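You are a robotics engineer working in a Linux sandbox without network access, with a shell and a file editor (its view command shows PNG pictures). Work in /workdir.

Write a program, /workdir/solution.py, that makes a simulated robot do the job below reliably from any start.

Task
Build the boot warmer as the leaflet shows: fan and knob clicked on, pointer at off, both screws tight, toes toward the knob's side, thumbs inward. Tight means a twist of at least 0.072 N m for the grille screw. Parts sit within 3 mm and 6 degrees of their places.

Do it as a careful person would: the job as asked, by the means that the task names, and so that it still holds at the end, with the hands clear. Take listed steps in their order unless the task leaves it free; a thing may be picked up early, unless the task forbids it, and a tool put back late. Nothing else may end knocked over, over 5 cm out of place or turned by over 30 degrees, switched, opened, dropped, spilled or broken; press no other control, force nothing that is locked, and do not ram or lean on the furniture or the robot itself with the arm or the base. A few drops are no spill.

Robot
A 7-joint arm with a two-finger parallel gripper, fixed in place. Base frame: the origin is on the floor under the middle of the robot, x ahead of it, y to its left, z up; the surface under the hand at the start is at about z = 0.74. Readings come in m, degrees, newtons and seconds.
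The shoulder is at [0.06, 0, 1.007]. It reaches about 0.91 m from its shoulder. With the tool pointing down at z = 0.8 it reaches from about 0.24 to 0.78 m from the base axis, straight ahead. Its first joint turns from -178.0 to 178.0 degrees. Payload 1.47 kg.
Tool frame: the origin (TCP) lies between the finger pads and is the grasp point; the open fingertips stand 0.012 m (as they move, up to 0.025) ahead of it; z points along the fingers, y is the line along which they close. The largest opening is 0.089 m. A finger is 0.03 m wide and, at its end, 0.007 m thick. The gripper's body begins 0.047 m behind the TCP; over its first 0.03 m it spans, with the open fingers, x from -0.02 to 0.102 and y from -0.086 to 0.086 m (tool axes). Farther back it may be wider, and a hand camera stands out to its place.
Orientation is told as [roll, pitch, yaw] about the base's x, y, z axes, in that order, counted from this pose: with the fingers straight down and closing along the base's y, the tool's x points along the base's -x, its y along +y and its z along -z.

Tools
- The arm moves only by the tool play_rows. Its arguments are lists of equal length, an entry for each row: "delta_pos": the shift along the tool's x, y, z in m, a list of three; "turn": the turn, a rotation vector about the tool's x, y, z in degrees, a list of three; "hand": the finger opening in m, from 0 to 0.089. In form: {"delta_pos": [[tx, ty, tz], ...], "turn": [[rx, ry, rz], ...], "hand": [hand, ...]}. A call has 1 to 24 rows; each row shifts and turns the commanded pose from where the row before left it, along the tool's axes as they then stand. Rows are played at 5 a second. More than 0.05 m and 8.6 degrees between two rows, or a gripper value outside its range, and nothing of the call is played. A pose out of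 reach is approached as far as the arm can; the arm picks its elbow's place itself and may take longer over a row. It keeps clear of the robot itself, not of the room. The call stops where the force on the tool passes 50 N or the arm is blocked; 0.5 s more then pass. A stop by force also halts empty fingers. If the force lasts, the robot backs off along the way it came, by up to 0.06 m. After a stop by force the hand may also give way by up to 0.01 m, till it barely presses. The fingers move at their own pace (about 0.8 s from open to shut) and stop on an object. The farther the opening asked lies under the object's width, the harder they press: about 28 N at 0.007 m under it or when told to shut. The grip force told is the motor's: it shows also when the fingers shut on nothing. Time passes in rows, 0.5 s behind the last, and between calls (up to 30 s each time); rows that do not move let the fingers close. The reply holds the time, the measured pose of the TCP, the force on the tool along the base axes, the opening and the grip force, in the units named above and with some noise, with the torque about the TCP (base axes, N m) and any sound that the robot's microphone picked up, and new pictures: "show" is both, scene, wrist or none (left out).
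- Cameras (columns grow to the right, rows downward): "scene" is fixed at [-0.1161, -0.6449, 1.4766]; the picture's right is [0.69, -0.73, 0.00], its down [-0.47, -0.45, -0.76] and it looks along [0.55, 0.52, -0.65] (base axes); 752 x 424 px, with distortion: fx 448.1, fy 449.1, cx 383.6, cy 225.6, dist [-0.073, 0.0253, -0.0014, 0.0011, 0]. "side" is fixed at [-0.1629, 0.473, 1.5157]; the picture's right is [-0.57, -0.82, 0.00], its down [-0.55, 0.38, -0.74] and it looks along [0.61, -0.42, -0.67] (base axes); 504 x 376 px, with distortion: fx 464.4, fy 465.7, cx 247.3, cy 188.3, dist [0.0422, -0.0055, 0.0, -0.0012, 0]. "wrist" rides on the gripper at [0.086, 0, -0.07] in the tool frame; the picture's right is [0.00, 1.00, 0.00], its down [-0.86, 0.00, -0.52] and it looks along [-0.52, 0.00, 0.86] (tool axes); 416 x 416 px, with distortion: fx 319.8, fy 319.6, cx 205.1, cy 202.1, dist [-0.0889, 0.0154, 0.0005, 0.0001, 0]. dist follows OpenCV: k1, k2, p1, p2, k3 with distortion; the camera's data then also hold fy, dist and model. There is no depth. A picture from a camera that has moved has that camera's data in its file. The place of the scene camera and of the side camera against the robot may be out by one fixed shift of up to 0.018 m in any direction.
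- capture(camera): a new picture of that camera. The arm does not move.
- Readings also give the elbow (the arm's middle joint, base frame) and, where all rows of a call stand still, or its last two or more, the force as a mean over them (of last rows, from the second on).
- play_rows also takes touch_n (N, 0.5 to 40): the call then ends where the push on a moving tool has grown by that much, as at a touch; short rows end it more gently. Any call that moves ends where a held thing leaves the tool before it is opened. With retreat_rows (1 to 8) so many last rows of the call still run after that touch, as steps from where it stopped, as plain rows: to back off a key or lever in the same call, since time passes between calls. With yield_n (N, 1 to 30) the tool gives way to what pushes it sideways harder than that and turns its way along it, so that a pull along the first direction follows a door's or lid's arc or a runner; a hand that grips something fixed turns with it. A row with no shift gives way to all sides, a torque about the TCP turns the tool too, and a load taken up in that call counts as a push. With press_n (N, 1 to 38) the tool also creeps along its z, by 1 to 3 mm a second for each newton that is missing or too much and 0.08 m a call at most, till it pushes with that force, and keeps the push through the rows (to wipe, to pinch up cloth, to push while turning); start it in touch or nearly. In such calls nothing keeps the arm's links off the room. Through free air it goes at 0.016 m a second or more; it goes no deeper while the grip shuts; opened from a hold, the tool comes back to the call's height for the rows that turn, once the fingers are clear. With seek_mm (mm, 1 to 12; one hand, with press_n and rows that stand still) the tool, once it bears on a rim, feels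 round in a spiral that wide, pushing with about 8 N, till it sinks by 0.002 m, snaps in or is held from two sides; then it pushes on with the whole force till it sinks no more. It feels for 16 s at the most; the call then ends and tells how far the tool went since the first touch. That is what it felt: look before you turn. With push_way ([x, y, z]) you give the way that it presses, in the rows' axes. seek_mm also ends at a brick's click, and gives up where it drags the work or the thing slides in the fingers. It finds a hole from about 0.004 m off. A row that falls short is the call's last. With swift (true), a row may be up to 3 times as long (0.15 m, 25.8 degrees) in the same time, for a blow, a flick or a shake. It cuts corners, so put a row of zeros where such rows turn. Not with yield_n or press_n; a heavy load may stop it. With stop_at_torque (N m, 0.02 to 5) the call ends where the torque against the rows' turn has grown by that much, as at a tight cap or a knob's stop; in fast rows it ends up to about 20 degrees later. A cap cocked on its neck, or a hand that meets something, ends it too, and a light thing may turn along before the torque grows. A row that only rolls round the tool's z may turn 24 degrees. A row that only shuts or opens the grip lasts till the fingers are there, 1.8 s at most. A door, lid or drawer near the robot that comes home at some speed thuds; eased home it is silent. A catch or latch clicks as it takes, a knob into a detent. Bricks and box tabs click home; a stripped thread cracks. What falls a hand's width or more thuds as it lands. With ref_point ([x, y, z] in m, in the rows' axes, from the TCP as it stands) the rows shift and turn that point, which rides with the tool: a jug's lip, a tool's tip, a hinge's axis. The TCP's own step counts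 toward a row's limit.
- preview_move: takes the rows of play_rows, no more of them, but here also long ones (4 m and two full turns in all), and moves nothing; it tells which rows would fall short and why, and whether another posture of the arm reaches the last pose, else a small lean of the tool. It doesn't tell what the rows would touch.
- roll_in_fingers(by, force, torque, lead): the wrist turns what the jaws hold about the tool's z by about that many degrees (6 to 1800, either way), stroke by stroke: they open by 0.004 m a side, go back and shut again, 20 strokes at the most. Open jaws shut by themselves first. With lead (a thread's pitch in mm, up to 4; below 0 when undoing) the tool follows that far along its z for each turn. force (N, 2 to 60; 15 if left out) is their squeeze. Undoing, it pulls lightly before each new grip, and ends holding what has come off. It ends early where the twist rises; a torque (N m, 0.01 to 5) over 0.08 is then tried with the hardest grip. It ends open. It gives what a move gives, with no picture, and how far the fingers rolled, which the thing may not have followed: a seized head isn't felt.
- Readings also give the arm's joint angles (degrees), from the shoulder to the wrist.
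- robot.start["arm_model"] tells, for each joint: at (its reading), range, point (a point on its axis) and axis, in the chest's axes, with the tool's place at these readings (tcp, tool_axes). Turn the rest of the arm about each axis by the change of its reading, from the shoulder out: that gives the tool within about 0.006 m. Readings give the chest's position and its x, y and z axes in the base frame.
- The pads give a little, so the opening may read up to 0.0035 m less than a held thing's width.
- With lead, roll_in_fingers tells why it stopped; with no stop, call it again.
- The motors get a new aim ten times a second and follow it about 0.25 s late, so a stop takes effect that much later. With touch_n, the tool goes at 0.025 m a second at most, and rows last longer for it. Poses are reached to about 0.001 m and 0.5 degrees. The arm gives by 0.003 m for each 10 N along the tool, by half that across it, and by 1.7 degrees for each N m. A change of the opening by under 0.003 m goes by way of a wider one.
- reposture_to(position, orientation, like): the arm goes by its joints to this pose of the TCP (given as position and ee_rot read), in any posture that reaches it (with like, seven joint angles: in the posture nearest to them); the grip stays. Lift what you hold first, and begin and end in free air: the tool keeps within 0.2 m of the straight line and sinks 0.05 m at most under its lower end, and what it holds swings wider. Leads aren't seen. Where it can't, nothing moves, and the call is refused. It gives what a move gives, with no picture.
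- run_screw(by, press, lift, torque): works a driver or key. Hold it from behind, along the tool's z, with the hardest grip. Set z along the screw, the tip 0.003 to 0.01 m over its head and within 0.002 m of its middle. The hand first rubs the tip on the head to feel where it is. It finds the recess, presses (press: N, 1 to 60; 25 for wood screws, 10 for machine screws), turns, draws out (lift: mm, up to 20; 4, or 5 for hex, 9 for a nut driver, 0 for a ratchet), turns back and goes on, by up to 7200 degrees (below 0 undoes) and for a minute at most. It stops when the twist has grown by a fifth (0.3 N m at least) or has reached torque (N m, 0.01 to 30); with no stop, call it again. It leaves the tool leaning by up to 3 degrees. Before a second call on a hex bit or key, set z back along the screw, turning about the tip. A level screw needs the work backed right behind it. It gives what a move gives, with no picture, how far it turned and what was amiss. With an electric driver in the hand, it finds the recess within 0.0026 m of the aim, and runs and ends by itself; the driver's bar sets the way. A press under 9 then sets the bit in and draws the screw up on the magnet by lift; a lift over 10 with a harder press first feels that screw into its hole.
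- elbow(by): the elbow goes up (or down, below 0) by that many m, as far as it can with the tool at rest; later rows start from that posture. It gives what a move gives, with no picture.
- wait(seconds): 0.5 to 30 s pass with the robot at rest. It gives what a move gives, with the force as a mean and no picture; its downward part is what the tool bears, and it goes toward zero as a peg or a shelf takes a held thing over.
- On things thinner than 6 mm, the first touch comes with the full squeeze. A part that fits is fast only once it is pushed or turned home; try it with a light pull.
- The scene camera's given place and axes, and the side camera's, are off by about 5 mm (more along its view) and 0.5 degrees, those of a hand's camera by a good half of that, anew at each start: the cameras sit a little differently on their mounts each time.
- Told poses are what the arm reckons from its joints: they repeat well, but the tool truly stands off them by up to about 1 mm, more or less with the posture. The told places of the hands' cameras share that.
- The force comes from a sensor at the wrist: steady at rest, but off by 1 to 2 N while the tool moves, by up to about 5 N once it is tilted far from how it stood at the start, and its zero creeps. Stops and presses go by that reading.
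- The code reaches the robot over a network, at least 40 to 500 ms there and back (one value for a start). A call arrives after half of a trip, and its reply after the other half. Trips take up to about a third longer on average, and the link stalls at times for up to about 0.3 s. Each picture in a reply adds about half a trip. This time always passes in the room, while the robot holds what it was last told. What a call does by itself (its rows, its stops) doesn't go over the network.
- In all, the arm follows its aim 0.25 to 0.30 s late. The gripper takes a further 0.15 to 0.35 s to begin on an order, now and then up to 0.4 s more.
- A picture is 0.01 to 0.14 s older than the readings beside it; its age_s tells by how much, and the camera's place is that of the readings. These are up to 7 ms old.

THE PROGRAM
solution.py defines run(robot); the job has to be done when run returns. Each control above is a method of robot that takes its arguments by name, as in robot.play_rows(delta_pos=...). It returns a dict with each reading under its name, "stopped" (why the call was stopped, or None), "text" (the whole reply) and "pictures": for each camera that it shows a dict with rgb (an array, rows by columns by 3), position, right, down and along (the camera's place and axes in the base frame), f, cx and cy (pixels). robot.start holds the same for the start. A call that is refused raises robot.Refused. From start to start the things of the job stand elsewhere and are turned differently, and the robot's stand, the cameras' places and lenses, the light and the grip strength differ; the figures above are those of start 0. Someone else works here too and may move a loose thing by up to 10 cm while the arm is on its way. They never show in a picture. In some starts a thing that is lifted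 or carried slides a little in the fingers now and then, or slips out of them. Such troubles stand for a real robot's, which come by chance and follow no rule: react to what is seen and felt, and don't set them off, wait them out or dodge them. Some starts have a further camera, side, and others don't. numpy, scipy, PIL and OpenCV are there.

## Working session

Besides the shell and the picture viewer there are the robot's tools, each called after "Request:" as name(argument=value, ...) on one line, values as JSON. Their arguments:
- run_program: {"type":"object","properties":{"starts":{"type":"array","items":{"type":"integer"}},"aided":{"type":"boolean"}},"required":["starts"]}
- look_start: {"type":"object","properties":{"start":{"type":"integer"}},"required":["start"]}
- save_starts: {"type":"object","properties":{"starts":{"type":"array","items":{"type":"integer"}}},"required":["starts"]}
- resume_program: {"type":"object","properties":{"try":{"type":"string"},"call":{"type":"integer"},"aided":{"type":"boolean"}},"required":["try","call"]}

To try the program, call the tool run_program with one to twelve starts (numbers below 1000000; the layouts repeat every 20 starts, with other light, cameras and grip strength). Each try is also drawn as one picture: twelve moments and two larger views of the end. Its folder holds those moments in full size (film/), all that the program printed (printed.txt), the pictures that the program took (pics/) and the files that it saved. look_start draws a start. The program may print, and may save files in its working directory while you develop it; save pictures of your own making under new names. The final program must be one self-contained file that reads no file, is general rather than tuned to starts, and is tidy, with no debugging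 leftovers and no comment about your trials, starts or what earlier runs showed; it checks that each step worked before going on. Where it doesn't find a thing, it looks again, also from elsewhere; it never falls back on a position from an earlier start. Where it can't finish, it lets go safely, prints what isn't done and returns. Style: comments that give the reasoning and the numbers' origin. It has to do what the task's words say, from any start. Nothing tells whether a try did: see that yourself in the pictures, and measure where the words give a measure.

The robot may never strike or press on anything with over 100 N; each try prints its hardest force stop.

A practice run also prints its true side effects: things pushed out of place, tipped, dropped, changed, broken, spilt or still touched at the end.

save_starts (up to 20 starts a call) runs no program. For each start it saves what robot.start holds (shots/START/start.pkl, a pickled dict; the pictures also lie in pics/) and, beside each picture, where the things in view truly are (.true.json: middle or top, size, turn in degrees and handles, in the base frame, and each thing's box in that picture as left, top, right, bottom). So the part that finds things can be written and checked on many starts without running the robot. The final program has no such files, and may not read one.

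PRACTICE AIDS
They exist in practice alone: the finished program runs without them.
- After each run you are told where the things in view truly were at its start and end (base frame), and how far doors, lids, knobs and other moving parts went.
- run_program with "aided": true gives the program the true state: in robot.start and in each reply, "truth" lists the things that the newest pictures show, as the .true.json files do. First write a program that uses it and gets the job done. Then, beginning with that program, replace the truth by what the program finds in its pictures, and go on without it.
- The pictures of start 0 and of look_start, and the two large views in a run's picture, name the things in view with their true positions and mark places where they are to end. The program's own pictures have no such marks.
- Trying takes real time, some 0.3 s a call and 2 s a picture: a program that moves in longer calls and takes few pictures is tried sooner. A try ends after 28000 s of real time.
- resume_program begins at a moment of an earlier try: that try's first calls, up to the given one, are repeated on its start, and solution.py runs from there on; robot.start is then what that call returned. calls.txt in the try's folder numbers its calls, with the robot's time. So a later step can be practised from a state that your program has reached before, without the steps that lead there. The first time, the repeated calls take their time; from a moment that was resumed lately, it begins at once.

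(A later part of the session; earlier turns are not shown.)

```bash
cd /workdir && cat src/d_parts.py src/e_find.py
```

```text
# ---------------------------------------------------------------- the kit
# All sizes are in mm, measured from close pictures of the parts. A part's origin is the middle of its foot.

TABLE = 0.74
DECK = 55 * MM  # the base's top over the bench


class Grip:
    """Two opposite faces for the pads: the line of closing (degrees from the part's x), the width between
    the faces, their span sideways and upward, and how far their middle lies along the line of closing.
    Faces that are not firm are rounded; they serve to move a part on the bench, but not to fit it."""

    def __init__(self, way, width, span, height, middle=0.0, cost=0.0, firm=True):
        self.axis = rotation([0, 0, way])[:, 0]
        self.width, self.cost, self.firm = width * MM, cost, firm
        sideways = np.cross(UP, self.axis)
        self.face = MM * np.array([middle * self.axis + s * sideways + z * UP
                                   for s in np.linspace(*span, 9) for z in np.linspace(*height, 13)])
        self.size = MM * np.array([span[1] - span[0], height[1] - height[0]])


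def round_grips(width, height):
    return [Grip(way, width, (-1, 1), height) for way in range(0, 180, 30)]


class Kind:
    """A sort of thing. turns is how often it looks the same in one turn (0: round), and tinted lists
    the solids that show its colour. stands are the poses in which it is laid out on the bench."""

    def __init__(self, name, count, colour, shape, turns, grips=(), tinted=None, stands=(np.eye(4),), body=None,
                 reversible=False):
        self.name, self.count, self.colour, self.shape, self.turns = name, count, colour, shape, turns
        self.grips, self.stands, self.body, self.reversible = grips, list(stands), body or shape, reversible
        self.tinted = range(len(shape.solids)) if tinted is None else tinted

    def falls(self):
        """The other poses in which it can come to rest: on those faces of its hull that hold its middle lowest."""
        planes = Solid(self.shape.corners).planes
        heights = -(planes[:, :3] @ self.shape.middle + planes[:, 3])
        taken, found = [-stand[2, :3] for stand in self.stands], []
        for index in np.argsort(heights):
            down = planes[index, :3]
            if heights[index] > heights[planes[:, :3] @ down > np.cos(np.radians(25))].min() + 1e-6:
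                continue
            twins = [rotation([0, 0, turn]) @ down for turn in np.arange(0, 360, 360 / (self.turns or 36))]
            twins += [twin * [1, -1, -1] for twin in twins] * self.reversible
            if all(angle_between(twin, other) > 20 for twin in twins for other in taken):
                taken.append(down)
                axes = Rotation.align_vectors([-UP], [down])[0].as_matrix()
                found.append(pose(UP * -(self.shape.corners @ axes[2]).min(), axes))
        return found


def tube_kind(name, width, depth, height):
    shape = Shape([loft(*[oblong(width - inset, depth - inset, z, 3.5)
                          for inset, z in [(2, 0), (0, 3.5), (0, height - 3.5), (2, height)]])],
                  [Mark(oblong(width - 6.8, depth - 6.8, z), 1, facing) for z, facing in [(height, 1), (0, -1)]])
    return Kind(name, 2, "grey", shape, 2, reversible=True,
                grips=[Grip(90, depth, (4 - width / 2, width / 2 - 4), (4, height - 4)),
                       Grip(0, width, (4 - depth / 2, depth / 2 - 4), (4, height - 4))])


def driver_section(diameter, behind):
    return circle(diameter, -behind, steps=16)


FAN = Kind("fan wheel", 1, "grey", Shape(
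    [loft(circle(16, 0), circle(16, 23), circle(14, 24))]
    + [Solid(carry(spin(turn), np.vstack([oblong(17.6, 1.5, 0.5, x=15.8, y=3), oblong(17.6, 1.5, 10.2, x=15.8, y=-3)])))
       for turn in range(0, 360, 60)]), 6, round_grips(16, (12, 23)))
FILTER = Kind("filter pad", 1, "green", Shape(
    [loft(*[oblong(side, side, z) for side, z in [(54.4, 0), (58, 1.8), (58, 14.2), (54.4, 16)]])]), 4,
    [Grip(way, 58, (-27, 27), (2, 14)) for way in (0, 90)], reversible=True)
GRILLE = Kind("grille", 1, "grey", Shape(
    [block(66, 66, 0, 12), block(22, 108, 0, 4), block(8, 36, 12, 25)],
    [Mark(oblong(58, 4.4, 12, y=8.9 * slot)) for slot in range(-3, 4)] + [Mark(circle(6.2, 4, y=y)) for y in (-44, 44)]),
    2, [Grip(0, 8, (-17, 17), (13, 24)), Grip(90, 36, (-3, 3), (13, 24), cost=1.5),
        Grip(0, 66, (-31, 31), (1, 11), cost=1.5)])
# A screw stands on its tip, on the bench or 7 mm higher in a hole of the wooden block.
SCREW = Kind("screw", 2, "grey", Shape([loft(circle(8.7, 16), circle(8.7, 18.3), circle(6, 20)), cylinder(4.8, 0, 16)]),
             0, round_grips(8.7, (14.5, 18.5)))
IN_BLOCK = 7 * MM
# The knob's pointer is the white bar toward its -x.
KNOB = Kind("knob", 1, "orange", Shape([loft(circle(32, 0), circle(32, 18.3), circle(30, 20))],
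                                       [Mark(oblong(14, 4, 20, x=-8.8), -1)]), 1, round_grips(32, (2, 18)))
POD = Kind("scent pod", 2, "purple", Shape([block(40, 30, 0, 12), block(6, 16, 12, 36)]), 2,
           [Grip(0, 6, (-7, 7), (22, 35)), Grip(90, 16, (-2, 2), (22, 35), cost=0.5),
            Grip(90, 30, (-18, 18), (1, 11), cost=1), Grip(0, 40, (-13, 13), (1, 11), cost=1)])
BOOT_TUBE = tube_kind("boot tube", 40, 30, 110)
GLOVE_TUBE = tube_kind("glove tube", 25, 19, 65)
COLLAR = Kind("drip collar", 2, "blue", Shape([block(58, 50, 0, 12, 4)],
                                              [Mark(oblong(51.6, 43.6, 12)), Mark(oblong(41.5, 31.5, 0), facing=-1)]), 2,
              [Grip(90, 50, (-25, 25), (1, 11)), Grip(0, 58, (-21, 21), (1, 11))])
# The boot nozzle's toe is toward its -y, the glove nozzle's thumb toward its +x.
BOOT = Kind("boot nozzle", 2, "orange", Shape(
    [block(46, 36, 0, 24, 1.5), loft(oblong(46, 36, 24, 1.5), oblong(47.2, 52.3, 42, 13.6, y=-5.8),
                                     oblong(32.8, 61, 55.8, 16.3, y=-21.7), oblong(27.3, 32.3, 60, 10.5, y=-32))],
    [Mark(oblong(2, 18, 60, x=x, y=-31.7), 1) for x in (-6, 0, 6)]), 1,
    [Grip(0, 47, (-16, 14), (10, 44)), Grip(90, 72.6, (-5, 5), (40, 57), middle=-15.9, cost=4, firm=False)])
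GLOVE = Kind("glove nozzle", 2, "yellow", Shape(
    [block(30.5, 26, 0, 19.2, 1.5),
     loft(oblong(30.5, 26, 19.2, 1.5), oblong(38, 17.8, 44.3, 4.7), oblong(28.9, 10.3, 64.5, 2), oblong(17.3, 8.2, 70, 3.5)),
     loft(*[carry(pose(np.array(end) * MM, rotation([0, 40.5, 0])), circle(11, 0, steps=12))
            for end in [(14.5, 0, 29), (29.3, 0, 46.3)]])]), 1,
    [Grip(90, 26, (-13, 13), (2, 19)), Grip(0, 52.5, (-3, 3), (39, 47), middle=7.2, cost=4, firm=False)])
# The driver's origin is where the shaft leaves the handle, and its z runs to the tip. Neck and cap are yellow.
# It lies on handle and tip, which sets its axis 13.3 mm high and 3.2 degrees downhill.
SHAFT = 101 * MM
DRIVER = Kind("screwdriver", 1, "yellow", Shape(
    [loft(*[driver_section(*section) for section in sections]) for sections in [
        [(19.4, 0), (26.4, 5), (24, 22)], [(33, 83), (32, 92), (26.7, 97.5), (13.6, 100.5)],
        [(24, 22), (31.8, 44), (33, 83)], [(1, -101), (5.5, -96), (5.5, 0)]]]), 1,
    tinted=(0, 1), stands=[pose(UP * 13.3 * MM, rotation([0, 93.2, 0]))])
BLOCK = Kind("wooden block", 1, "pale", Shape([block(80, 36, 0, 16, 4)], [Mark(circle(4.6, 16, x), 1) for x in (-20, 20)]), 2)

# Large things are looked for first, so that a piece of one is not taken for a small one.
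LOOSE_KINDS = [BOOT, GLOVE, DRIVER, FILTER, COLLAR, POD, KNOB, BOOT_TUBE, GRILLE, FAN, GLOVE_TUBE, BLOCK, SCREW]

# The base's origin is the middle of its top; its knob is toward -y. The fingers can enter the fan's pocket.
BOOT_SOCKETS, GLOVE_SOCKETS = [(-92, 51), (92, 51)], [(-92, -40), (92, -40)]
POCKET, SCREW_HOLES, KNOB_SHAFT = (0, 15), [(0, -29), (0, 59)], (0, -66)
BASE = Kind("base", 1, "dark", Shape(
    [block(270, 180, -55, 0, 14)],
    [Mark(oblong(40.8, 30.8, 0, 0, *at), 1) for at in BOOT_SOCKETS] + [Mark(oblong(25.8, 19.8, 0, 0, *at), 1) for at in GLOVE_SOCKETS]
    + [Mark(oblong(58.8, 58.8, 0, 0, *POCKET), 1)]), 1,
    body=Shape([block(106, 180, -55, 0, x=x) for x in (-82, 82)] + [block(58, 76, -55, 0, y=-52), block(58, 46, -55, 0, y=67),
                                                                    block(58, 58, -55, -33, y=15)]))
# The leaflet is an A3 card that leans back by 30 degrees; its origin is the middle of its lower edge.
LEAN = np.tan(np.radians(30))
LEAFLET = Kind("leaflet", 1, "grey", Shape([loft(oblong(420, 3, 0, y=1.5), oblong(420, 3, 257, y=1.5 + 257 * LEAN))]), 1,
               body=Shape([loft(oblong(424, 220, 0, y=108), oblong(424, 70, 262, y=33 + 262 * LEAN))]))
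# ---------------------------------------------------------------- finding things

CELL = 5 * MM
CHART = np.stack(np.meshgrid(np.arange(-0.5, 1.1, CELL), np.arange(-1.0, 1.1, CELL)), -1)  # a plan of the room's near part


def chart(pictures, z, colour):
    """How a colour shows on the level z in plan: its mean and its best over the pictures that see each cell."""
    points = np.dstack([CHART, np.full(CHART.shape[:2], z)])
    total, count, best = np.zeros((3,) + CHART.shape[:2], np.float32)
    for picture in pictures:
        pixels = picture.project(points)
        ahead = unit(points - picture.eye) @ picture.frame[:3, 2] > 0.65
        seen = ahead * (picture.sample(picture.clear, pixels) > 0)
        value = seen * picture.sample(picture.likeness(colour), pixels)
        total, count, best = total + value, count + seen, np.maximum(best, value)
    return np.where(count > 0, total / np.maximum(count, 1), 0.5), np.where(count > 0, best, 0.5)


def best_match(probes, yaws, allowed):
    """The level pose at which sets of probe points (plan, points) read most from their plans, and the mean reading."""
    best = (-np.inf, None)
    for yaw in yaws:
        total = 0
        for plan, points in probes:
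            cells = np.round(carry(spin(yaw), points)[:, :2] / CELL).astype(int)
            half = np.abs(cells).max()
            kernel = np.zeros((2 * half + 1,) * 2, np.float32)
            np.add.at(kernel, (cells[:, 1] + half, cells[:, 0] + half), 1 / len(cells) / len(probes))
            total = total + cv2.filter2D(plan.astype(np.float32), -1, kernel)
        cell = np.unravel_index(np.argmax(total * allowed), allowed.shape)
        if total[cell] > best[0]:
            best = (total[cell], spin(yaw, [*CHART[cell], TABLE]))
    return best[::-1]


def around(outline, spacing=CELL):
    return along_edges(Mark(outline).ends, spacing)[0]


def sight_base(pictures):
    """The base's rough pose, but for a half turn: a dark oblong with wood all round. Also how well that fits, up to 1."""
    top = np.vstack([around(oblong(270 - inset, 180 - inset, 0)) for inset in (20, 50, 110)])
    probes = [(chart(pictures, TABLE + DECK, "dark")[0], top),
              (chart(pictures, TABLE + DECK, "wood")[1], around(oblong(300, 210, 0)))]
    frame, match = best_match(probes, range(0, 180, 4), np.linalg.norm(CHART, axis=2) < 0.85)
    return shifted(frame, DECK * UP), match


def find_base(pictures, others=()):
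    """The base's pose from the hand's pictures; the sockets tell which way round it stands."""
    rough = sight_base(pictures)[0]
    return max((fit(BASE.shape, rough @ spin(turn), pictures, reaches=(10, 6, 4, 3, 2), others=others) for turn in (0, 180)),
               key=lambda found: found[1])


def find_leaflet(pictures, base):
    """The leaflet's pose: a leaning oblong that hides the wood, somewhere behind the base."""
    across = np.linspace(-0.2, 0.2, 60)
    probes = [(chart(pictures, TABLE, "wood")[1], np.array([[x, -0.012, 0] for x in across]))]
    for height in (0.01, 0.06, 0.12):
        wood = chart(pictures, TABLE + height, "wood")[0]
        probes += [(1 - wood, np.array([[x, height * LEAN, 0] for x in across])),
                   (wood, np.array([[x, height * LEAN, 0] for x in (-0.23, -0.22, 0.22, 0.23)]))]
    outward = unit(base[:2, 3])
    behind = (CHART - base[:2, 3]) @ outward
    frame, _ = best_match(probes, heading(outward) - 90 + np.arange(-40, 41, 2), (behind > 0.1) & (behind < 0.45))
    return fit(LEAFLET.shape, frame, pictures, reaches=(6, 4, 3, 2))


def calibrate(stations, wide, base):
    """Where the hand camera truly sits against its told place, and the base's pose.

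    At each station the tool has turned on the spot over the base, which shows where its axis runs. The fingers
    tell the rest; they stand out sharply where the wide pictures, with their changing ground, are laid over each other.
    """
    fingers = Picture(dict(wide[0].data, rgb=np.uint8(np.percentile([picture.rgb for picture in wide], 70, axis=0))))
    outline, views = OpenFingers(np.mean([picture.opening for picture in wide])), sum(stations, [])
    # The unknowns: the camera's shift and turn, the base's move, and the arm's own error at each station.
    # They are expected within 3 mm and 0.3 degrees, freely, and within 0.5 mm; so much costs as much as 2 pixels.
    spread = np.array([3 * MM] * 3 + [0.005] * 3 + [1.0] * 3 + [0.5 * MM] * 3 * len(stations))
    values = np.zeros(len(spread))

    def place(values):
        mount = nudged(np.eye(4), values[:6])
        fingers.frame = CAMERA @ mount
        for station, error in zip(stations, values[9:].reshape(-1, 3)):
            for picture in station:
                picture.frame = shifted(picture.told @ mount, error)
        return mount, nudged(base, values[6:9] @ LEVEL)

    for reach in (14, 10, 8, 6, 4, 3, 2, 2):
        placed = place(values)[1]
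        edges = [Edges(picture, BASE.shape, placed, reach) for picture in views]
        own = Edges(fingers, outline, np.eye(4), 1.5 * reach - 1)

        def misses(step):
            moved = place(values + step)[1]
            return np.concatenate([e.misses(moved) for e in edges] + [own.misses(np.eye(4)), 0.1 * (values + step) / spread])

        weights = np.concatenate([e.weights for e in edges] + [3 * own.weights, np.full(len(spread), 400)])
        values = values + robust_step(misses, weights, len(values), max(0.4, reach / 5), 1 / spread ** 2)
    return place(values)


class Thing:
    def __init__(self, kind, frame, score=1.0):
        self.kind, self.frame, self.score = kind, frame, score
        self.fitted = False  # whether it has been built in

    @property
    def middle(self):
        return carry(self.frame, self.kind.shape.middle)


def stamp(picture, kind, frame):
    """A thing drawn small: the corner of its patch in the picture, where it shows its colour, and a ring round it."""
    pixels = [picture.project(carry(frame, solid.corners)) for solid in kind.shape.solids]
    corner = np.floor(np.vstack(pixels).min(0)).astype(int) - 5
    size = np.ceil(np.vstack(pixels).max(0)).astype(int) + 6 - corner
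    patch = np.zeros(size[::-1], np.uint8)
    eye = carry(inverse(frame), picture.eye)
    outlines = [(outline, 2 if index in kind.tinted else 1) for index, outline in enumerate(pixels)]
    outlines += [(picture.project(carry(frame, mark.ends[:, 0])), 1) for mark in kind.shape.marks
                 if (eye[2] - mark.ends[0, 0, 2]) * mark.facing > 0]
    for outline, value in outlines:
        cv2.fillConvexPoly(patch, cv2.convexHull(((outline - corner) * 8).round().astype(np.int32)), value, shift=3)
    return corner, patch == 2, (cv2.dilate(patch, np.ones((9, 9), np.uint8)) > 0) & (patch == 0)


def window(image, corner, shape, outside):
    """A patch of an image, which may reach over its border."""
    shift = np.float32([[1, 0, -corner[0]], [0, 1, -corner[1]]])
    return cv2.warpAffine(image, shift, tuple(map(int, shape[::-1])), flags=cv2.INTER_NEAREST, borderValue=outside)


def colour_match(kind, frame, pictures, open_masks):
    """How much of a thing's outline its colour fills, less how much of the ring round it, where the masks are open."""
    sums = np.zeros(4)
    for picture, mask in zip(pictures, open_masks):
        corner, inside, ring = stamp(picture, kind, frame)
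        value = window(picture.likeness(kind.colour), corner, inside.shape, 0)
        counted = window(mask, corner, inside.shape, 0) > 0
        sums += [value[inside & counted].sum(), (inside & counted).sum(), value[ring & counted].sum(), (ring & counted).sum()]
        sums[1] += 0.15 * (inside & ~counted).sum()  # what is hidden is poor evidence
    return sums[0] / max(sums[1], 1) - sums[2] / max(sums[3], 1)


def guesses(picture, mask, kind, rests, level):
    """Rough poses of a kind in one picture: its drawing, at every turn, is slid over each patch of its colour."""
    value = np.where(mask > 0, picture.likeness(kind.colour), 0.3).astype(np.float32)
    patches = cv2.morphologyEx(np.uint8(value > 0.5), cv2.MORPH_CLOSE, np.ones((3, 3), np.uint8))
    _, _, stats, centres = cv2.connectedComponentsWithStats(patches)
    found = []
    for (left, top, width, height, area), centre in zip(stats[1:], centres[1:]):
        for rest in rests if area >= 5 else ():
            tinted = np.vstack([kind.shape.solids[index].corners for index in kind.tinted[:1 if kind is DRIVER else None]])
            anchor = (tinted.min(0) + tinted.max(0)) / 2
            z = level + carry(rest, anchor)[2]
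            spot = picture.on_level(centre, z)[0]
            if np.linalg.norm(spot - picture.eye) > 0.7:
                continue
            upright = rest[2, 2] > 0.99
            period = 360 / kind.turns if upright and kind.turns else 1 if upright else 360
            peaks = []
            for yaw in np.arange(0, period, 12):
                turned = spin(yaw) @ rest
                frame = shifted(turned, spot - carry(turned, anchor))
                corner, inside, ring = stamp(picture, kind, frame)
                if not 0.2 * inside.sum() < area < 5 * inside.sum() + 60:
                    if yaw == 0 and not 0.1 * inside.sum() < area < 10 * inside.sum() + 60:
                        break
                    continue
                play = np.array([width, height]) // 2 + 3
                scores = cv2.matchTemplate(window(value, corner - play, np.add(inside.shape, 2 * play[::-1]), 0.3),
                                           np.float32(inside / inside.sum() - ring / ring.sum()), cv2.TM_CCORR)
                _, score, _, at = cv2.minMaxLoc(scores)
                peaks.append((score, yaw, shifted(frame, picture.on_level(centre + at - play, z)[0] - spot)))
            kept = []
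            for score, yaw, frame in sorted(peaks, key=lambda peak: -peak[0]):
                if score > 0.2 and len(kept) < 2 and all(abs(wrap(yaw - other, period)) > 0.24 * period for other in kept):
                    kept.append(yaw)
                    found.append((score, frame))
    return found


class Bench:
    """What is known to stand on the bench."""

    def __init__(self, base, leaflet, pictures):
        self.base, self.leaflet, self.things = Thing(BASE, base), Thing(LEAFLET, leaflet), []
        # The bench top is the hull of the wood that adjoins the base.
        self.bare = chart(pictures, TABLE, "wood")[1] > 0.6
        _, labels = cv2.connectedComponents(cv2.morphologyEx(np.uint8(self.bare), cv2.MORPH_OPEN, np.ones((3, 3), np.uint8)))
        near = np.bincount(labels[np.linalg.norm(CHART - base[:2, 3], axis=2) < 0.3])
        cells = CHART[np.isin(labels, 1 + np.flatnonzero(near[1:] > 100))]
        self.top = Solid([[x, y, z] for x, y in cells[ConvexHull(cells).vertices] for z in (TABLE - 1, TABLE + 1)])

    def all(self, but=()):
        return [thing for thing in [self.base, self.leaflet] + self.things if thing not in but]

    def shapes(self, but=()):
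        return [(thing.kind.shape, thing.frame) for thing in self.all(but)]

    def of(self, kind):
        return [thing for thing in self.things if thing.kind is kind]

    def unexplained(self, picture, but=(), held=()):
        """1 where a picture shows the bench top and no known thing."""
        if "bench" not in picture.cache:
            grid = np.dstack(np.meshgrid(*[np.arange(1.5, size, 4) for size in picture.size]))
            over = self.top.distance(picture.on_level(grid, TABLE + 0.01)).reshape(grid.shape[:2]) < 0
            picture.cache["bench"] = cv2.resize(np.uint8(over), None, fx=4, fy=4)[:picture.size[1], :picture.size[0]]
        known = np.zeros_like(picture.clear)
        for shape, frame in self.shapes(but) + list(held):
            for solid in shape.solids:
                picture.paint(known, carry(frame, solid.corners))
        return picture.clear & picture.cache["bench"] & (1 - cv2.dilate(known, np.ones((5, 5), np.uint8)))

    def judge(self, kind, frame, pictures, masks, but=(), reaches=(5, 3, 2)):
        """A rough pose refined in the pictures that show it, as a thing with a score up to 1."""
        freedom = LEVEL[:2] if kind.turns == 0 and abs(frame[2, 2]) > 0.99 else LEVEL
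        used = [index for index, picture in enumerate(pictures) if picture.shows(carry(frame, kind.shape.skin)).mean() > 0.5]
        used = sorted(used, key=lambda index: np.linalg.norm(pictures[index].eye - frame[:3, 3]))[:4]
        if not used:
            return Thing(kind, frame, 0.0)
        pictures, masks = [pictures[index] for index in used], [masks[index] for index in used]
        frame, share = fit(kind.shape, frame, pictures, freedom, reaches, self.shapes(but))
        # Grey sides can take on the wood's tint, so a long outline that fits very well makes up for the colour.
        colour = max(colour_match(kind, frame, pictures, masks), 0 if kind is SCREW else share - 0.33, 0)
        return Thing(kind, frame, np.sqrt(share * colour))

    def in_view(self, thing, picture):
        """The share of a thing that a picture can show, and a mask of the pixels that tell about it."""
        points = carry(thing.frame, thing.kind.shape.skin[::3])
        seen, harmless = picture.shows(points), [thing]
        for other in self.all(but=[thing]):
            hidden, back = np.zeros(len(points), bool), inverse(other.frame)
            if picture.overlap(thing.kind.shape, thing.frame, other.kind.shape, other.frame):
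                for solid in other.kind.shape.solids:
                    hidden |= solid.hides(carry(back, picture.eye), carry(back, points), -MM)
            seen &= ~hidden
            if other.kind is BLOCK or (hidden.mean() < 0.1 and other.kind.colour != thing.kind.colour):
                harmless.append(other)
        return seen.mean(), self.unexplained(picture, harmless)

    def review(self, picture, target=None):
        """Brings the loose things that a close picture shows up to date, and forgets those that have gone.

        Gives the forgotten ones. The target must be borne out, or it is forgotten too.
        """
        gone = []
        for thing in [thing for thing in self.things if not thing.fitted]:
            if thing is not target and np.linalg.norm(thing.middle - picture.eye) > 0.36:
                continue
            share, mask = self.in_view(thing, picture)
            if share < 0.75 and thing is not target:
                continue
            # One edge is easily taken for the next, and some parts look nearly the same from behind.
            starts = [shifted(thing.frame, 4 * MM * spin(way)[:3, 0]) for way in range(0, 360, 90)]
            starts += [turned(thing, 180)] * (thing.kind in (GLOVE, KNOB))
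            again = self.judge(thing.kind, thing.frame, [picture], [mask], [thing], reaches=(8, 5, 3, 2))
            for start in starts if thing is target or again.score < 0.4 else ():
                again = max(again, self.judge(thing.kind, start, [picture], [mask], [thing], reaches=(8, 5, 3, 2)),
                            key=lambda found: found.score)
            if again.score > 0.4:
                thing.frame, thing.score = again.frame, again.score
            elif thing is target or again.score < 0.15:
                gone.append(thing)
        self.things = [thing for thing in self.things if thing not in gone]
        return gone

    def move_base(self, frame):
        for thing in self.things:
            if thing.fitted:
                thing.frame = frame @ inverse(self.base.frame) @ thing.frame
        self.base.frame = frame

    def over_base(self, point):
        return BASE.shape.distance(carry(inverse(self.base.frame), point) * [1, 1, 0] - MM * UP) < 0

    def strays(self):
        """The loose things that have come to lie on the base."""
        return [thing for thing in self.things if not thing.fitted and self.over_base(thing.middle)]

    def missing(self):
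        return [kind for kind in LOOSE_KINDS if len(self.of(kind)) < kind.count]

    def clashes(self, thing):
        """Whether a thing would stand out of the arm's reach, off the bench or inside another."""
        points = carry(thing.frame, np.vstack([thing.kind.shape.corners, thing.kind.shape.middle]))
        return np.linalg.norm(thing.middle - SHOULDER) > 0.96 or self.top.distance(thing.middle) > 0 or any(
            other.kind.body.distance(carry(inverse(other.frame), points)).min() < -4 * MM
            for other in self.all() if {other.kind, thing.kind} != {BLOCK, SCREW})

    def search(self, pictures, kinds, fallen=False):
        """Adds what the pictures show of missing things, as laid out or also as they may have fallen, on bench or base."""
        for kind in kinds:
            blocks, found = self.of(BLOCK) if kind is SCREW else [], []
            for level, under in [(TABLE, blocks)] + [(TABLE + DECK, [self.base])] * fallen:
                masks = [self.unexplained(picture, under) for picture in pictures]
                rough = [guess for picture, mask in zip(pictures, masks)
                         for guess in guesses(picture, mask, kind, kind.stands + kind.falls * fallen, level)]
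                if level == TABLE:
                    rough += [(1.0, holder.frame @ pose([x * MM, 0, IN_BLOCK])) for holder in blocks for x in (-20, 20)]
                else:
                    rough = [(score, frame) for score, frame in rough if self.over_base(carry(frame, kind.shape.middle))]
                tried = []
                for _, frame in sorted(rough, key=lambda guess: -guess[0]):
                    if len(tried) < (50 if fallen else 16) and not any(alike(kind, frame, other) for other in tried):
                        tried.append(frame)
                        found.append(self.judge(kind, frame, pictures, masks))
            for thing in sorted(found, key=lambda thing: -thing.score):
                if thing.score > 0.4 and len(self.of(kind)) < kind.count and not self.clashes(thing) \
                        and all(np.linalg.norm(thing.middle - other.middle) > 0.008 for other in self.of(kind)):
                    self.things.append(thing)


def turned(thing, by):
    """A thing's pose, turned about the upright through its middle."""
    return spin(by, thing.middle) @ pose(-thing.middle) @ thing.frame


def twins(kind):
    """The poses, in its own frame, in which a thing looks the same."""
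    turns = [spin(turn) for turn in np.arange(0, 360, 360 / (kind.turns or 12))]
    over = pose(2 * kind.shape.middle[2] * UP, rotation([180, 0, 0]))
    return turns + [turn @ over for turn in turns] * kind.reversible


def alike(kind, one, other, shift=4 * MM, turn=15):
    """Whether two poses of a thing are much the same."""
    if np.linalg.norm(carry(one, kind.shape.middle) - carry(other, kind.shape.middle)) > shift:
        return False
    between = (inverse(one) @ other)[:3, :3]
    return max(np.sum(twin[:3, :3] * between) for twin in twins(kind)) > 1 + 2 * np.cos(np.radians(turn))
```

```bash
cd /workdir && cat src/f_arm.py src/g_plan.py src/h_steps.py
```

```text
# ---------------------------------------------------------------- the arm

DOWN = np.diag([-1.0, 1.0, -1.0])  # the tool's axes at roll, pitch and yaw 0


def tool_axes(yaw, tilt=0.0):
    """The tool with its camera toward yaw, and its fingers swung that way by tilt from straight down."""
    return rotation([0, 0, yaw + 180]) @ DOWN @ rotation([0, tilt, 0])


def azimuth(point):
    return heading(np.asarray(point) - SHOULDER)


def blend(one, other, share):
    """The pose a share of the way from one pose to another."""
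    turn = rotation_vector(one[:3, :3].T @ other[:3, :3])
    return pose(one[:3, 3] + share * (other[:3, 3] - one[:3, 3]), one[:3, :3] @ rotation(share * turn))


def gap_between(one, other):
    """The distance and the angle between two poses."""
    return np.linalg.norm(one[:3, 3] - other[:3, 3]), np.linalg.norm(rotation_vector(one[:3, :3].T @ other[:3, :3]))


class Chain:
    """The arm's kinematics, from the robot's own model."""

    def __init__(self, start):
        model = start["arm_model"]
        chest = pose(start["chest position"], np.array(start["chest axes"]).T)
        self.at, self.limits = np.array(model["at"]), np.array(model["range"])
        self.points, self.axes = carry(chest, model["point"]), unit(np.array(model["axis"]) @ chest[:3, :3].T)
        self.tool = chest @ pose(model["tcp"], Rotation.from_matrix(np.array(model["tool_axes"]).T).as_matrix())

    def forward(self, joints):
        """The tool's pose, and each joint's point and axis."""
        moved, points, axes = np.eye(4), [], []
        for point, axis, change in zip(self.points, self.axes, joints - self.at):
            points.append(moved[:3, :3] @ point + moved[:3, 3])
            axes.append(moved[:3, :3] @ axis)
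            turn = rotation(axis * change)
            moved = moved @ pose(point - turn @ point, turn)
        return moved @ self.tool, np.array(points), np.array(axes)

    def solve(self, tool, like=None):
        """Joint angles for a pose, with the elbow up and clear of the joints' ends, or None; near like, if given."""
        wrist = carry(tool, [0, 0, -0.247])
        if np.linalg.norm(wrist - SHOULDER) > 0.725:  # upper arm, forearm and the wrist's offset together
            return None
        facing = azimuth(wrist)
        roll = wrap(facing - heading(np.cross(UP, tool[:3, 1])))
        # The third joint stays at 0, unless swinging the elbow out is what keeps the last joint off its end.
        seeds = [] if like is None else [like.copy()]
        seeds += [np.array([facing - swing, 10, swing, 95, 0, 65, roll], float)
                  for swing in ((0, 30, -30, 60, -60) if abs(roll) > 140 else (0,))]
        free = [0, 1, 3, 4, 5, 6]
        for joints in seeds:
            for _ in range(30):
                reached, points, axes = self.forward(joints)
                turn = cv2.Rodrigues(tool[:3, :3] @ reached[:3, :3].T)[0].ravel()
                miss = np.r_[tool[:3, 3] - reached[:3, 3], 0.3 * turn]
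                if np.linalg.norm(miss) < 1e-4:
                    joints[6] = wrap(joints[6])
                    # The elbow is straight at 23 degrees.
                    if joints[3] > 40 and np.all(np.abs(joints - self.limits.mean(1)) < np.ptp(self.limits, axis=1) / 2 - 12):
                        return joints
                    break
                slopes = np.vstack([np.cross(axes, reached[:3, 3] - points).T, 0.3 * axes.T])[:, free]
                step = slopes.T @ np.linalg.solve(slopes @ slopes.T + 1e-4 * np.eye(6), miss)
                joints[free] += np.degrees(step) * min(1, 0.4 / np.abs(step).max())
        return None

    def links(self, joints):
        """Points along the forearm and the wrist, which are about 0.11 m thick."""
        tool, points, _ = self.forward(joints)
        flange = carry(tool, [0, 0, -0.247])
        return np.vstack([np.linspace(points[3], points[5], 9), np.linspace(points[5], flange, 3)])


def strain(joints):
    """How awkward a posture is: a wrist rolled far, an elbow nearly straight or swung out, a wrist nearly in line."""
    return (ramp(abs(joints[6]), 110, 165) + 2 * ramp(joints[3], 60, 40) + ramp(abs(joints[2]), 0, 20)
            + ramp(abs(joints[5]), 25, 5) + ramp(abs(joints[4]), 60, 110))


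class Arm:
    """The robot's controls. aim is the commanded pose, which the rows count from, and tool is the measured one."""

    def __init__(self, robot):
        self.robot, self.chain = robot, Chain(robot.start)
        self.mount = np.eye(4)  # the hand camera's true pose against its told one
        self.note(robot.start)
        self.aim, self.hand = self.tool, min(self.opening, WIDE_OPEN)
        self.heard = ""

    def note(self, reply):
        self.reply, self.swinging = reply, False
        self.tool = pose(reply["position"], Rotation.from_euler("xyz", reply["ee_rot"], degrees=True).as_matrix() @ DOWN)
        self.opening, self.joints = reply["opening"], np.array(reply["joint angles"])

    def look(self):
        """A picture from the hand. Its place is the steadiest reading of the tool's, so the next move counts from that."""
        if self.swinging:
            self.move(self.aim)
        picture = Picture(self.robot.capture(camera="wrist")["pictures"]["wrist"], self.opening)
        picture.frame, self.aim = picture.told @ self.mount, picture.tool
        return picture

    def play(self, rows, touch=None):
        self.note(self.robot.play_rows(delta_pos=[row[:3, 3].tolist() for row in rows],
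                                       turn=[rotation_vector(row[:3, :3]).tolist() for row in rows],
                                       hand=[float(self.hand)] * len(rows), **({"touch_n": touch} if touch else {})))
        self.heard += "".join(line for line in self.reply["text"].split("\n") if line.startswith("heard"))

    def is_at(self, goal):
        length, angle = gap_between(self.tool, goal)
        return length < 6 * MM and angle < 3

    def move(self, goal, touch=None, stride=0.04, rest=0):
        """Goes straight to a pose, stopping where the push grows by touch N. Tells whether it got there."""
        start = self.aim
        length, angle = gap_between(start, goal)
        count = int(max(1, np.ceil(length / stride), np.ceil(angle / 8)))
        poses = [blend(start, goal, min(row / count, 1)) for row in range(count + rest + 1)]
        steps = [inverse(before) @ after for before, after in zip(poses, poses[1:])]
        for first in range(0, len(steps), 24):
            self.play(steps[first:first + 24], touch)
            if self.reply["stopped"]:
                self.aim = self.tool
                if "on the row's line" in self.reply["text"] and length > MM:
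                    share = (self.tool[:3, 3] - start[:3, 3]) @ (goal[:3, 3] - start[:3, 3]) / length ** 2
                    self.aim = blend(start, goal, share)
                return False
        if not self.is_at(goal):  # the arm may only be late
            self.play([np.eye(4)] * 4)
        self.aim = goal if self.is_at(goal) else self.tool
        return self.is_at(goal)

    def settle(self):
        """Takes the pose where the tool stands as its aim, so that it presses no more."""
        self.move(self.tool)

    def grip(self, opening):
        self.hand = float(np.clip(opening, 0, WIDE_OPEN))
        self.move(self.aim, rest=2)

    def swing(self, goal, joints):
        """Goes by the joints to a pose in free air. Tells whether it got there."""
        angles = Rotation.from_matrix(goal[:3, :3] @ DOWN).as_euler("xyz", degrees=True)
        try:
            self.note(self.robot.reposture_to(position=goal[:3, 3].tolist(), orientation=angles.tolist(), like=joints.tolist()))
        except self.robot.Refused:
            return False
        self.swinging = True  # such a move ends before the arm has quite come to rest
        arrived = not self.reply["stopped"] and gap_between(self.tool, goal)[0] < 6 * MM
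        self.aim = goal if arrived else self.tool
        return arrived
# ---------------------------------------------------------------- room, grasps and paths

FAR = 0.03  # more room than this makes no difference
SQUEEZE = 9 * MM  # asked this far under a thing's width, the fingers press their hardest


class Space:
    """The bench top and some things as obstacles."""

    def __init__(self, things):
        solids = [(solid, thing.frame) for thing in things for solid in thing.kind.body.solids]
        self.planes = [solid.planes @ inverse(frame) for solid, frame in solids]
        corners = [carry(frame, solid.corners) for solid, frame in solids]
        self.low, self.high = np.array([c.min(0) for c in corners]), np.array([c.max(0) for c in corners])

    def room(self, points, extra=0.0):
        """The least room that points have, when each needs some extra."""
        least, columns = min(FAR, points[:, 2].min() - extra - TABLE), np.ascontiguousarray(points.T)
        margin = max(least, 0) + extra
        for index in np.flatnonzero(np.all((self.low - margin < columns.max(1)) & (self.high + margin > columns.min(1)), 1)):
            near = np.all((columns > self.low[index, :, None] - margin) & (columns < self.high[index, :, None] + margin), 0)
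            if near.any():
                planes = self.planes[index]
                least = min(least, (planes[:, :3] @ columns[:, near] + planes[:, 3:]).max(0).min() - extra)
        return least

    def hand_room(self, tool, opening):
        return min(self.room(carry(tool, points), extra) for points, extra in hand_points(round(opening / MM)))


class Grasp:
    """A way to hold a thing: hold is the thing's pose in the tool frame."""

    def __init__(self, width, hold, cost):
        self.width, self.hold, self.cost = width, hold, cost
        self.gap = 6 * MM  # between each pad and the thing as the hand comes down

    def tool(self, frame):
        return frame @ inverse(self.hold)

    @property
    def opening(self):
        return min(self.width + 2 * self.gap, WIDE_OPEN)


def grasps(kind, frame, floor, firm):
    """Families of grasps on a thing where it rests, the best first. A family shares the tool's direction.

    floor is the least height over the thing's foot that the fingers may come to, or None.
    """
    families = []
    sideways, deep = (grid.ravel() for grid in np.meshgrid(np.arange(-12, 12.1, 1.5) * MM, np.arange(-51, 51.1, 1.5) * MM))
    for grip, side in itertools.product(kind.grips, (1, -1)):
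        closing = side * frame[:3, :3] @ grip.axis
        if abs(closing[2]) > 0.35 or (firm and not grip.firm):
            continue
        steepest = unit(-UP + closing * closing[2])
        centre, tip = grip.face.mean(0), tip_depth(grip.width)
        for tilt in (0, 15, -15, 25, -25, 35, -35, 45, -45, 55, -55):
            axes = frame[:3, :3].T @ np.stack([np.cross(closing, steepest), closing, steepest], 1) @ rotation([0, tilt, 0])
            face, skin = (grip.face - centre) @ axes, (kind.shape.skin - centre) @ axes
            # Each choice sets the middle of the fingertips' ends sideways and deep from the middle of the face.
            ends = np.stack([sideways, 0 * deep, deep], 1)
            corners = np.array([[x, y * (grip.width / 2 + 0.013), 0] for x in (-PAD_HALF_WIDTH, PAD_HALF_WIDTH) for y in (-1, 1)])
            lowest = centre + (ends[:, None] + corners) @ axes.T
            clearance = carry(frame, lowest)[..., 2].min(1) - carry(frame, kind.shape.corners)[:, 2].min()
            usable = (clearance > 2.4 * MM) & (lowest[..., 2].min(1) > (-1 if floor is None else floor))
            ends, clearance = ends[usable], clearance[usable]
            across, short = face[:, 0] - ends[:, :1], ends[:, 2:] - face[:, 2]
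            touched = (np.abs(across) < PAD_HALF_WIDTH - MM) & (short > 0) & (short < PAD_LENGTH - 4 * MM)
            full = min(1, 2 * PAD_HALF_WIDTH / grip.size[0]) * min(1, 0.036 / grip.size[1])
            cover = np.minimum(touched.mean(1) / full, 1)
            ends, clearance, touched, cover = (values[cover > 0.25] for values in (ends, clearance, touched, cover))
            patch = centre + (touched @ face / touched.sum(1, keepdims=True)) @ axes.T
            # Best is much of the pads on the faces, over the thing's axis, low down, and with the tool upright.
            cost = (grip.cost + abs(tilt) / 12 + 4 * (1 - cover) + np.linalg.norm((patch - centre)[:, :2], axis=1) / 0.005
                    + np.abs(ends[:, 0]) / 0.02 + patch[:, 2] / 0.05 + 0.15 * np.maximum(ends[:, 2] - face[:, 2].max(), 0) / MM
                    + ramp(clearance, 5 * MM, 2 * MM))
            # The thing must miss the palm. Between the fingers it has less room behind the pads, where the links
            # lean inward to 13 mm from the middle.
            proud, inward = np.abs(skin[:, 1]) > grip.width / 2 + 1.2 * MM, np.abs(skin[:, 1]) > 12 * MM
            deepest = np.where(proud, -2 * MM, np.where(inward, PAD_LENGTH + 8 * MM, tip - PALM - 4 * MM))
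            family, kept = [], np.full((1, 3), np.inf)
            for index in np.argsort(cost):
                end = ends[index]
                between = np.abs(skin[:, 0] - end[0]) < np.where(proud, PAD_HALF_WIDTH + 2 * MM, 0.025)
                if np.abs(kept - end).sum(1).min() > (2 + len(family) / 4) * MM and not np.any(between & (end[2] - skin[:, 2] > deepest)):
                    kept = np.vstack([kept, end])
                    family.append(Grasp(grip.width, inverse(pose(centre + axes @ (end - tip * UP), axes)), cost[index]))
                    if len(family) == 16:
                        break
            families += [family] if family else []
    return sorted(families, key=lambda family: family[0].cost)


def backed(tool, by):
    return tool @ pose(-by * UP)


def raised(tool, by):
    return shifted(tool, by * UP)


def tilt_of(tool):
    return angle_between(tool[:3, 2], -UP)


# A way to take a thing to a goal. It is let go short of the goal by so much; skew is how far the hand is turned
# from square to the thing, which the closing fingers then turn to themselves.
Transfer = collections.namedtuple("Transfer", "cost thing grasp goal short skew", defaults=(None, None, None, 0.0, 0.0))
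NO_WAY = Transfer(np.inf)
LOOK = 0.085  # the last look at a thing is from this far behind the grasp


class Planner:
    """Chooses grasps and paths that keep the hand, the arm and what it holds clear of the things on the bench."""

    def __init__(self, chain, bench):
        self.chain, self.bench = chain, bench
        self.tried = []  # the tool's poses in the grasps that this step has tried so far

    def reach_cost(self, tools, space):
        """How awkward the arm is in a run of poses; infinite if it cannot take them in one posture, or has no room."""
        solved = []
        for tool in tools:
            joints = self.chain.solve(tool, solved[-1] if solved else None)
            if joints is None or space.room(self.chain.links(joints), 0.06) < 0.005:
                return np.inf
            solved.append(joints)
        return max(map(strain, solved)) if np.ptp(solved, axis=0).max() < 70 else np.inf

    @staticmethod
    def pick_room(grasp, frame, space, spare=0.0):
        """The hand's room on its way in and up. Sets the grasp's gap to share the room between both sides of the fingers."""
        tool, best = grasp.tool(frame), (-np.inf, 0)
        for gap in np.array([6, 4.5, 3]) * MM + spare:
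            least = space.hand_room(tool, min(grasp.width + 2 * gap, WIDE_OPEN))
            if least > best[0] + 0.5 * MM:
                best = (least, gap)
            if least > 2.3 * MM or least < -2 * MM:
                break
        least, grasp.gap = best
        for way in [backed(tool, by) for by in (0.015, 0.035, 0.06, LOOK)] + [raised(tool, by) for by in (0.02, 0.05)]:
            if least > 0:
                least = min(least, space.hand_room(way, grasp.opening))
        return least

    @staticmethod
    def lowest(grasp, goal, slack, space):
        """How far above a goal a held thing must be let go for the hand to have room, and that room."""
        tool, opening, short = grasp.tool(goal), grasp.width + 6 * MM, 0.0
        while (least := space.hand_room(raised(tool, short), opening)) < 1.2 * MM and short + 1.2 * MM - least < slack:
            short += max(1.5 * MM - least, MM)
        for by in (0.02, 0.045, 0.08):
            if least > 0:
                least = min(least, space.hand_room(raised(tool, short + by), opening))
        return short, least

    def transfer(self, thing, goals, slack=0.0, floor=None, firm=True, ignore=(), skew=0.0, best=NO_WAY):
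        """The best way to take a thing to one of the goals, if it beats the best so far."""
        space, frame = Space(self.bench.all(but=(thing, *ignore))), turned(thing, skew)
        for family in grasps(thing.kind, frame, floor, firm):
            # No way is free of all faults, so what could be better by less than a sixth is not worked out.
            if family[0].cost >= 0.85 * best.cost:
                break
            tool = family[0].tool(frame)
            ends = [(goal, family[0].tool(goal)) for goal in goals]
            ends = [(goal, end, tilt_of(end) / 15 + abs(skew) / 5) for goal, end in ends if tilt_of(end) < 56]
            ends = [entry for entry in ends if family[0].cost + entry[2] < 0.85 * best.cost]
            pick_cost = self.reach_cost([tool, backed(tool, LOOK), raised(tool, 0.05)], space) if ends else np.inf
            pick_cost += 1.5 * sum(length < 0.025 and angle < 20 for length, angle in (gap_between(tool, old) for old in self.tried))
            for goal, end, cost in ends if pick_cost < np.inf else ():
                if family[0].cost + cost + pick_cost >= 0.85 * best.cost or space.hand_room(raised(end, slack), 0) < -0.025:
                    continue
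                cost += pick_cost + self.reach_cost([end, raised(end, 0.1)], space)
                for grasp in family:
                    if grasp.cost + cost >= 0.85 * best.cost:
                        break
                    short, place_room = self.lowest(grasp, goal, slack, space)
                    if place_room > MM and (least := self.pick_room(grasp, frame, space, 0.4 * MM * abs(skew))) > 1.5 * MM:
                        total = (grasp.cost + cost + short / 0.02 + ramp(place_room, 2.4 * MM, MM)
                                 + 2 * ramp(least, 2.4 * MM, 1.5 * MM) + ramp(grasp.gap, 6 * MM, 3 * MM))
                        if total < best.cost:
                            best = Transfer(total, thing, grasp, goal, short, skew)
        return best

    def to_seat(self, thing, seat, ignore=(), best=NO_WAY):
        return self.transfer(thing, seat.goals(self.bench.base.frame), seat.slack, seat.floor, ignore=ignore, best=best)

    def free_spots(self, thing, keep_free):
        """Places in easy reach where the bench was seen bare and there is most room, the best first."""
        cells = CHART[::2, ::2][cv2.erode(np.uint8(self.bench.bare), np.ones((9, 9), np.uint8))[::2, ::2] > 0]
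        points = np.c_[cells, np.full(len(cells), TABLE + 5 * MM)]
        reach = np.linalg.norm(cells - SHOULDER[:2], axis=1)
        points, reach = points[(reach > 0.3) & (reach < 0.7)], reach[(reach > 0.3) & (reach < 0.7)]
        clear = np.min([other.kind.body.distance(carry(inverse(other.frame), points))
                        for other in self.bench.all(but=[thing]) + keep_free] + [-self.bench.top.distance(points)], 0)
        merit, spots = np.minimum(clear, 0.09) - 0.15 * np.abs(reach - 0.48) - 0.02 * np.linalg.norm(points - thing.middle, axis=1), []
        for index in np.argsort(-merit):
            if clear[index] > thing.kind.shape.radius / 2 + 0.025 and all(np.linalg.norm(points[index] - spot) > 0.07 for spot in spots):
                spots.append(points[index])
                if len(spots) == 3:
                    break
        return spots

    def set_down(self, thing, rest, spot, yaw):
        """A thing's pose when it lies in one of its rests at a spot."""
        frame = spin(yaw, [0, 0, TABLE]) @ rest
        return shifted(frame, (spot - carry(frame, thing.kind.shape.middle)) * [1, 1, 0])

    def to_bench(self, thing, keep_free, onward=None):
        """A way to a free spot. onward(stand-in) tells what it would cost to go on from there."""
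        for spot in self.free_spots(thing, keep_free):
            for rests in (thing.kind.stands, thing.kind.falls):
                goals = [self.set_down(thing, rest, spot, azimuth(spot) + yaw) for rest in rests for yaw in range(0, 360, 30)]
                for skew in (0, 12, -12, 24, -24):
                    left = list(goals)
                    while left and (way := self.transfer(thing, left, firm=False, skew=skew)).grasp:
                        if onward is None or onward(Thing(thing.kind, way.goal)) < np.inf:
                            return way
                        left = [goal for goal in left if goal is not way.goal]
        return NO_WAY

    def has_room(self, space, tool, joints, opening, load, margin):
        """Whether hand, arm and load (points in the tool frame, or None) keep a margin from everything."""
        return (space.hand_room(tool, opening) > margin and (load is None or space.room(carry(tool, load)) > margin)
                and (joints is None or space.room(self.chain.links(joints), 0.06) > 0))

    def line_is_free(self, space, start, end, opening, load):
        """Whether a straight move away from a tight place has room; the farther on, the more it needs."""
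        length, angle = gap_between(start, end)
        return all(self.has_room(space, blend(start, end, share), None, opening, load, min(share * length - 0.02, MM))
                   for share in np.linspace(0, 1, 2 + int(length / 0.015 + angle / 6))[1:])

    def aloft(self, tool, opening, load, joints=None, extra=0.0):
        """Poses above a pose, with their joint angles, that can be reached from it in a straight line; the nearest first.

        In them the hand and its load are above the tallest loose part, wherever that may have been put meanwhile.
        """
        space, own = Space(self.bench.all()), self.chain.solve(tool) if joints is None else joints
        points = np.vstack([points for points, _ in hand_points(round(opening / MM))] + ([] if load is None else [load]))
        needed = max(TABLE + 0.13 + extra - carry(tool, points)[:, 2].min(), 0)
        inward = unit((SHOULDER - tool[:3, 3]) * [1, 1, 0])
        for rise in needed + np.array([0, 0.05, 0.1, 0.17]):
            # Backing along the fingers keeps the place in the camera's view.
            ways = [backed(tool, -rise / tool[2, 2])] if load is None and tilt_of(tool) < 47 else []
            for above in ways + [shifted(tool, rise * UP + pull * inward) for pull in (0, 0.03, 0.07, 0.12, 0.2)]:
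                solved = self.chain.solve(above, own)
                if solved is not None and (own is None or np.abs(solved - own).max() < 80) \
                        and self.has_room(space, above, solved, opening, load, 0.016) \
                        and self.line_is_free(space, tool, above, opening, load):
                    yield above, solved
                    break

    def routes(self, joints, goal, opening, load, extra):
        """Lists of (pose, joints) that lead by the joints to above a goal: straight over, or by poses near the robot."""
        space, start = Space(self.bench.all()), self.chain.forward(joints)[0]

        def is_free(stops):
            angles = [joints] + [stop[1] for stop in stops]
            between = [one + share * (other - one) for one, other in zip(angles, angles[1:])
                       for share in np.linspace(0, 1, 3 + int(np.abs(other - one).max() / 4))[1:-1]]
            return all(self.has_room(space, self.chain.forward(at)[0], at, opening, load, 0.012) for at in between)

        def near_robot(facing):
            via = pose(SHOULDER + spin(facing)[:3, 0] * 0.42 + 0.1 * UP, tool_axes(facing))
            return via, self.chain.solve(via)

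        first, last, ends = azimuth(start[:3, 3]), azimuth(goal[:3, 3]), []
        for end in self.aloft(goal, opening, load, extra=extra):
            ends.append(end)
            if is_free([end]):
                yield [end]
        for vias in ([near_robot((first + last) / 2)], [near_robot(first), near_robot(last)]):
            yield from (vias + [end] for end in ends if is_free(vias + [end]))
# ---------------------------------------------------------------- the leaflet's steps

class Seat:
    """A part's place on the base, in mm from the middle of its top: where the foot ends up and where it first meets
    its mate, which way it is turned, and by how much it may drop home where the hand cannot follow it."""

    def __init__(self, kind, at, foot, entry, yaw=0, slack=0, floor=None, clicks=False, mouth=None):
        self.kind, self.frame = kind, spin(yaw, np.array([*at, foot]) * MM)
        self.depth, self.slack, self.clicks = (entry - foot) * MM, slack * MM, clicks
        self.floor = None if floor is None else floor * MM  # the fingers must stay so high over the foot
        self.mouth = None if mouth is None else Mark(mouth(entry - foot), 1)  # the dark opening of a mate that has play
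        self.forces = (1.5, 2) if kind is SCREW else (3, 7, 12, 20)  # N; a screw, held by its round head, tips easily
        self.thing, self.turned = None, 0.0

    def goals(self, base):
        same = twins(SCREW if self.kind is FAN else self.kind)  # the fan may go on at any turn
        return [base @ self.frame @ twin for twin in same]


def leaflet_steps():
    """The seats in the leaflet's order. A screw's seat is where it stands on its thread, before it is turned."""
    wide, narrow = functools.partial(oblong, 33.2, 23.2), functools.partial(oblong, 18.2, 12.2)
    return [Seat(FAN, POCKET, -35, -22, clicks=True), Seat(FILTER, POCKET, -8, 0, floor=9.2), Seat(GRILLE, POCKET, 0, 8),
            *[Seat(SCREW, at, -6.7, 4, floor=12.5, mouth=functools.partial(circle, 6.2)) for at in SCREW_HOLES],
            Seat(KNOB, KNOB_SHAFT, 0, 12, clicks=True),  # its pointer is then toward -x, where OFF is printed
            *[Seat(POD, at, -31, 0, slack=12, floor=21) for at in BOOT_SOCKETS],
            *[Seat(BOOT_TUBE, at, -19, 0, floor=21) for at in BOOT_SOCKETS],
            *[Seat(COLLAR, at, 0, 91, slack=26, mouth=wide) for at in BOOT_SOCKETS],
            *[Seat(BOOT, at, 72, 91, mouth=wide) for at in BOOT_SOCKETS],
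            *[Seat(GLOVE_TUBE, at, -22, 0, floor=24) for at in GLOVE_SOCKETS],
            *[Seat(GLOVE, at, 27, 43, yaw, mouth=narrow) for at, yaw in zip(GLOVE_SOCKETS, (0, 180))]]
```

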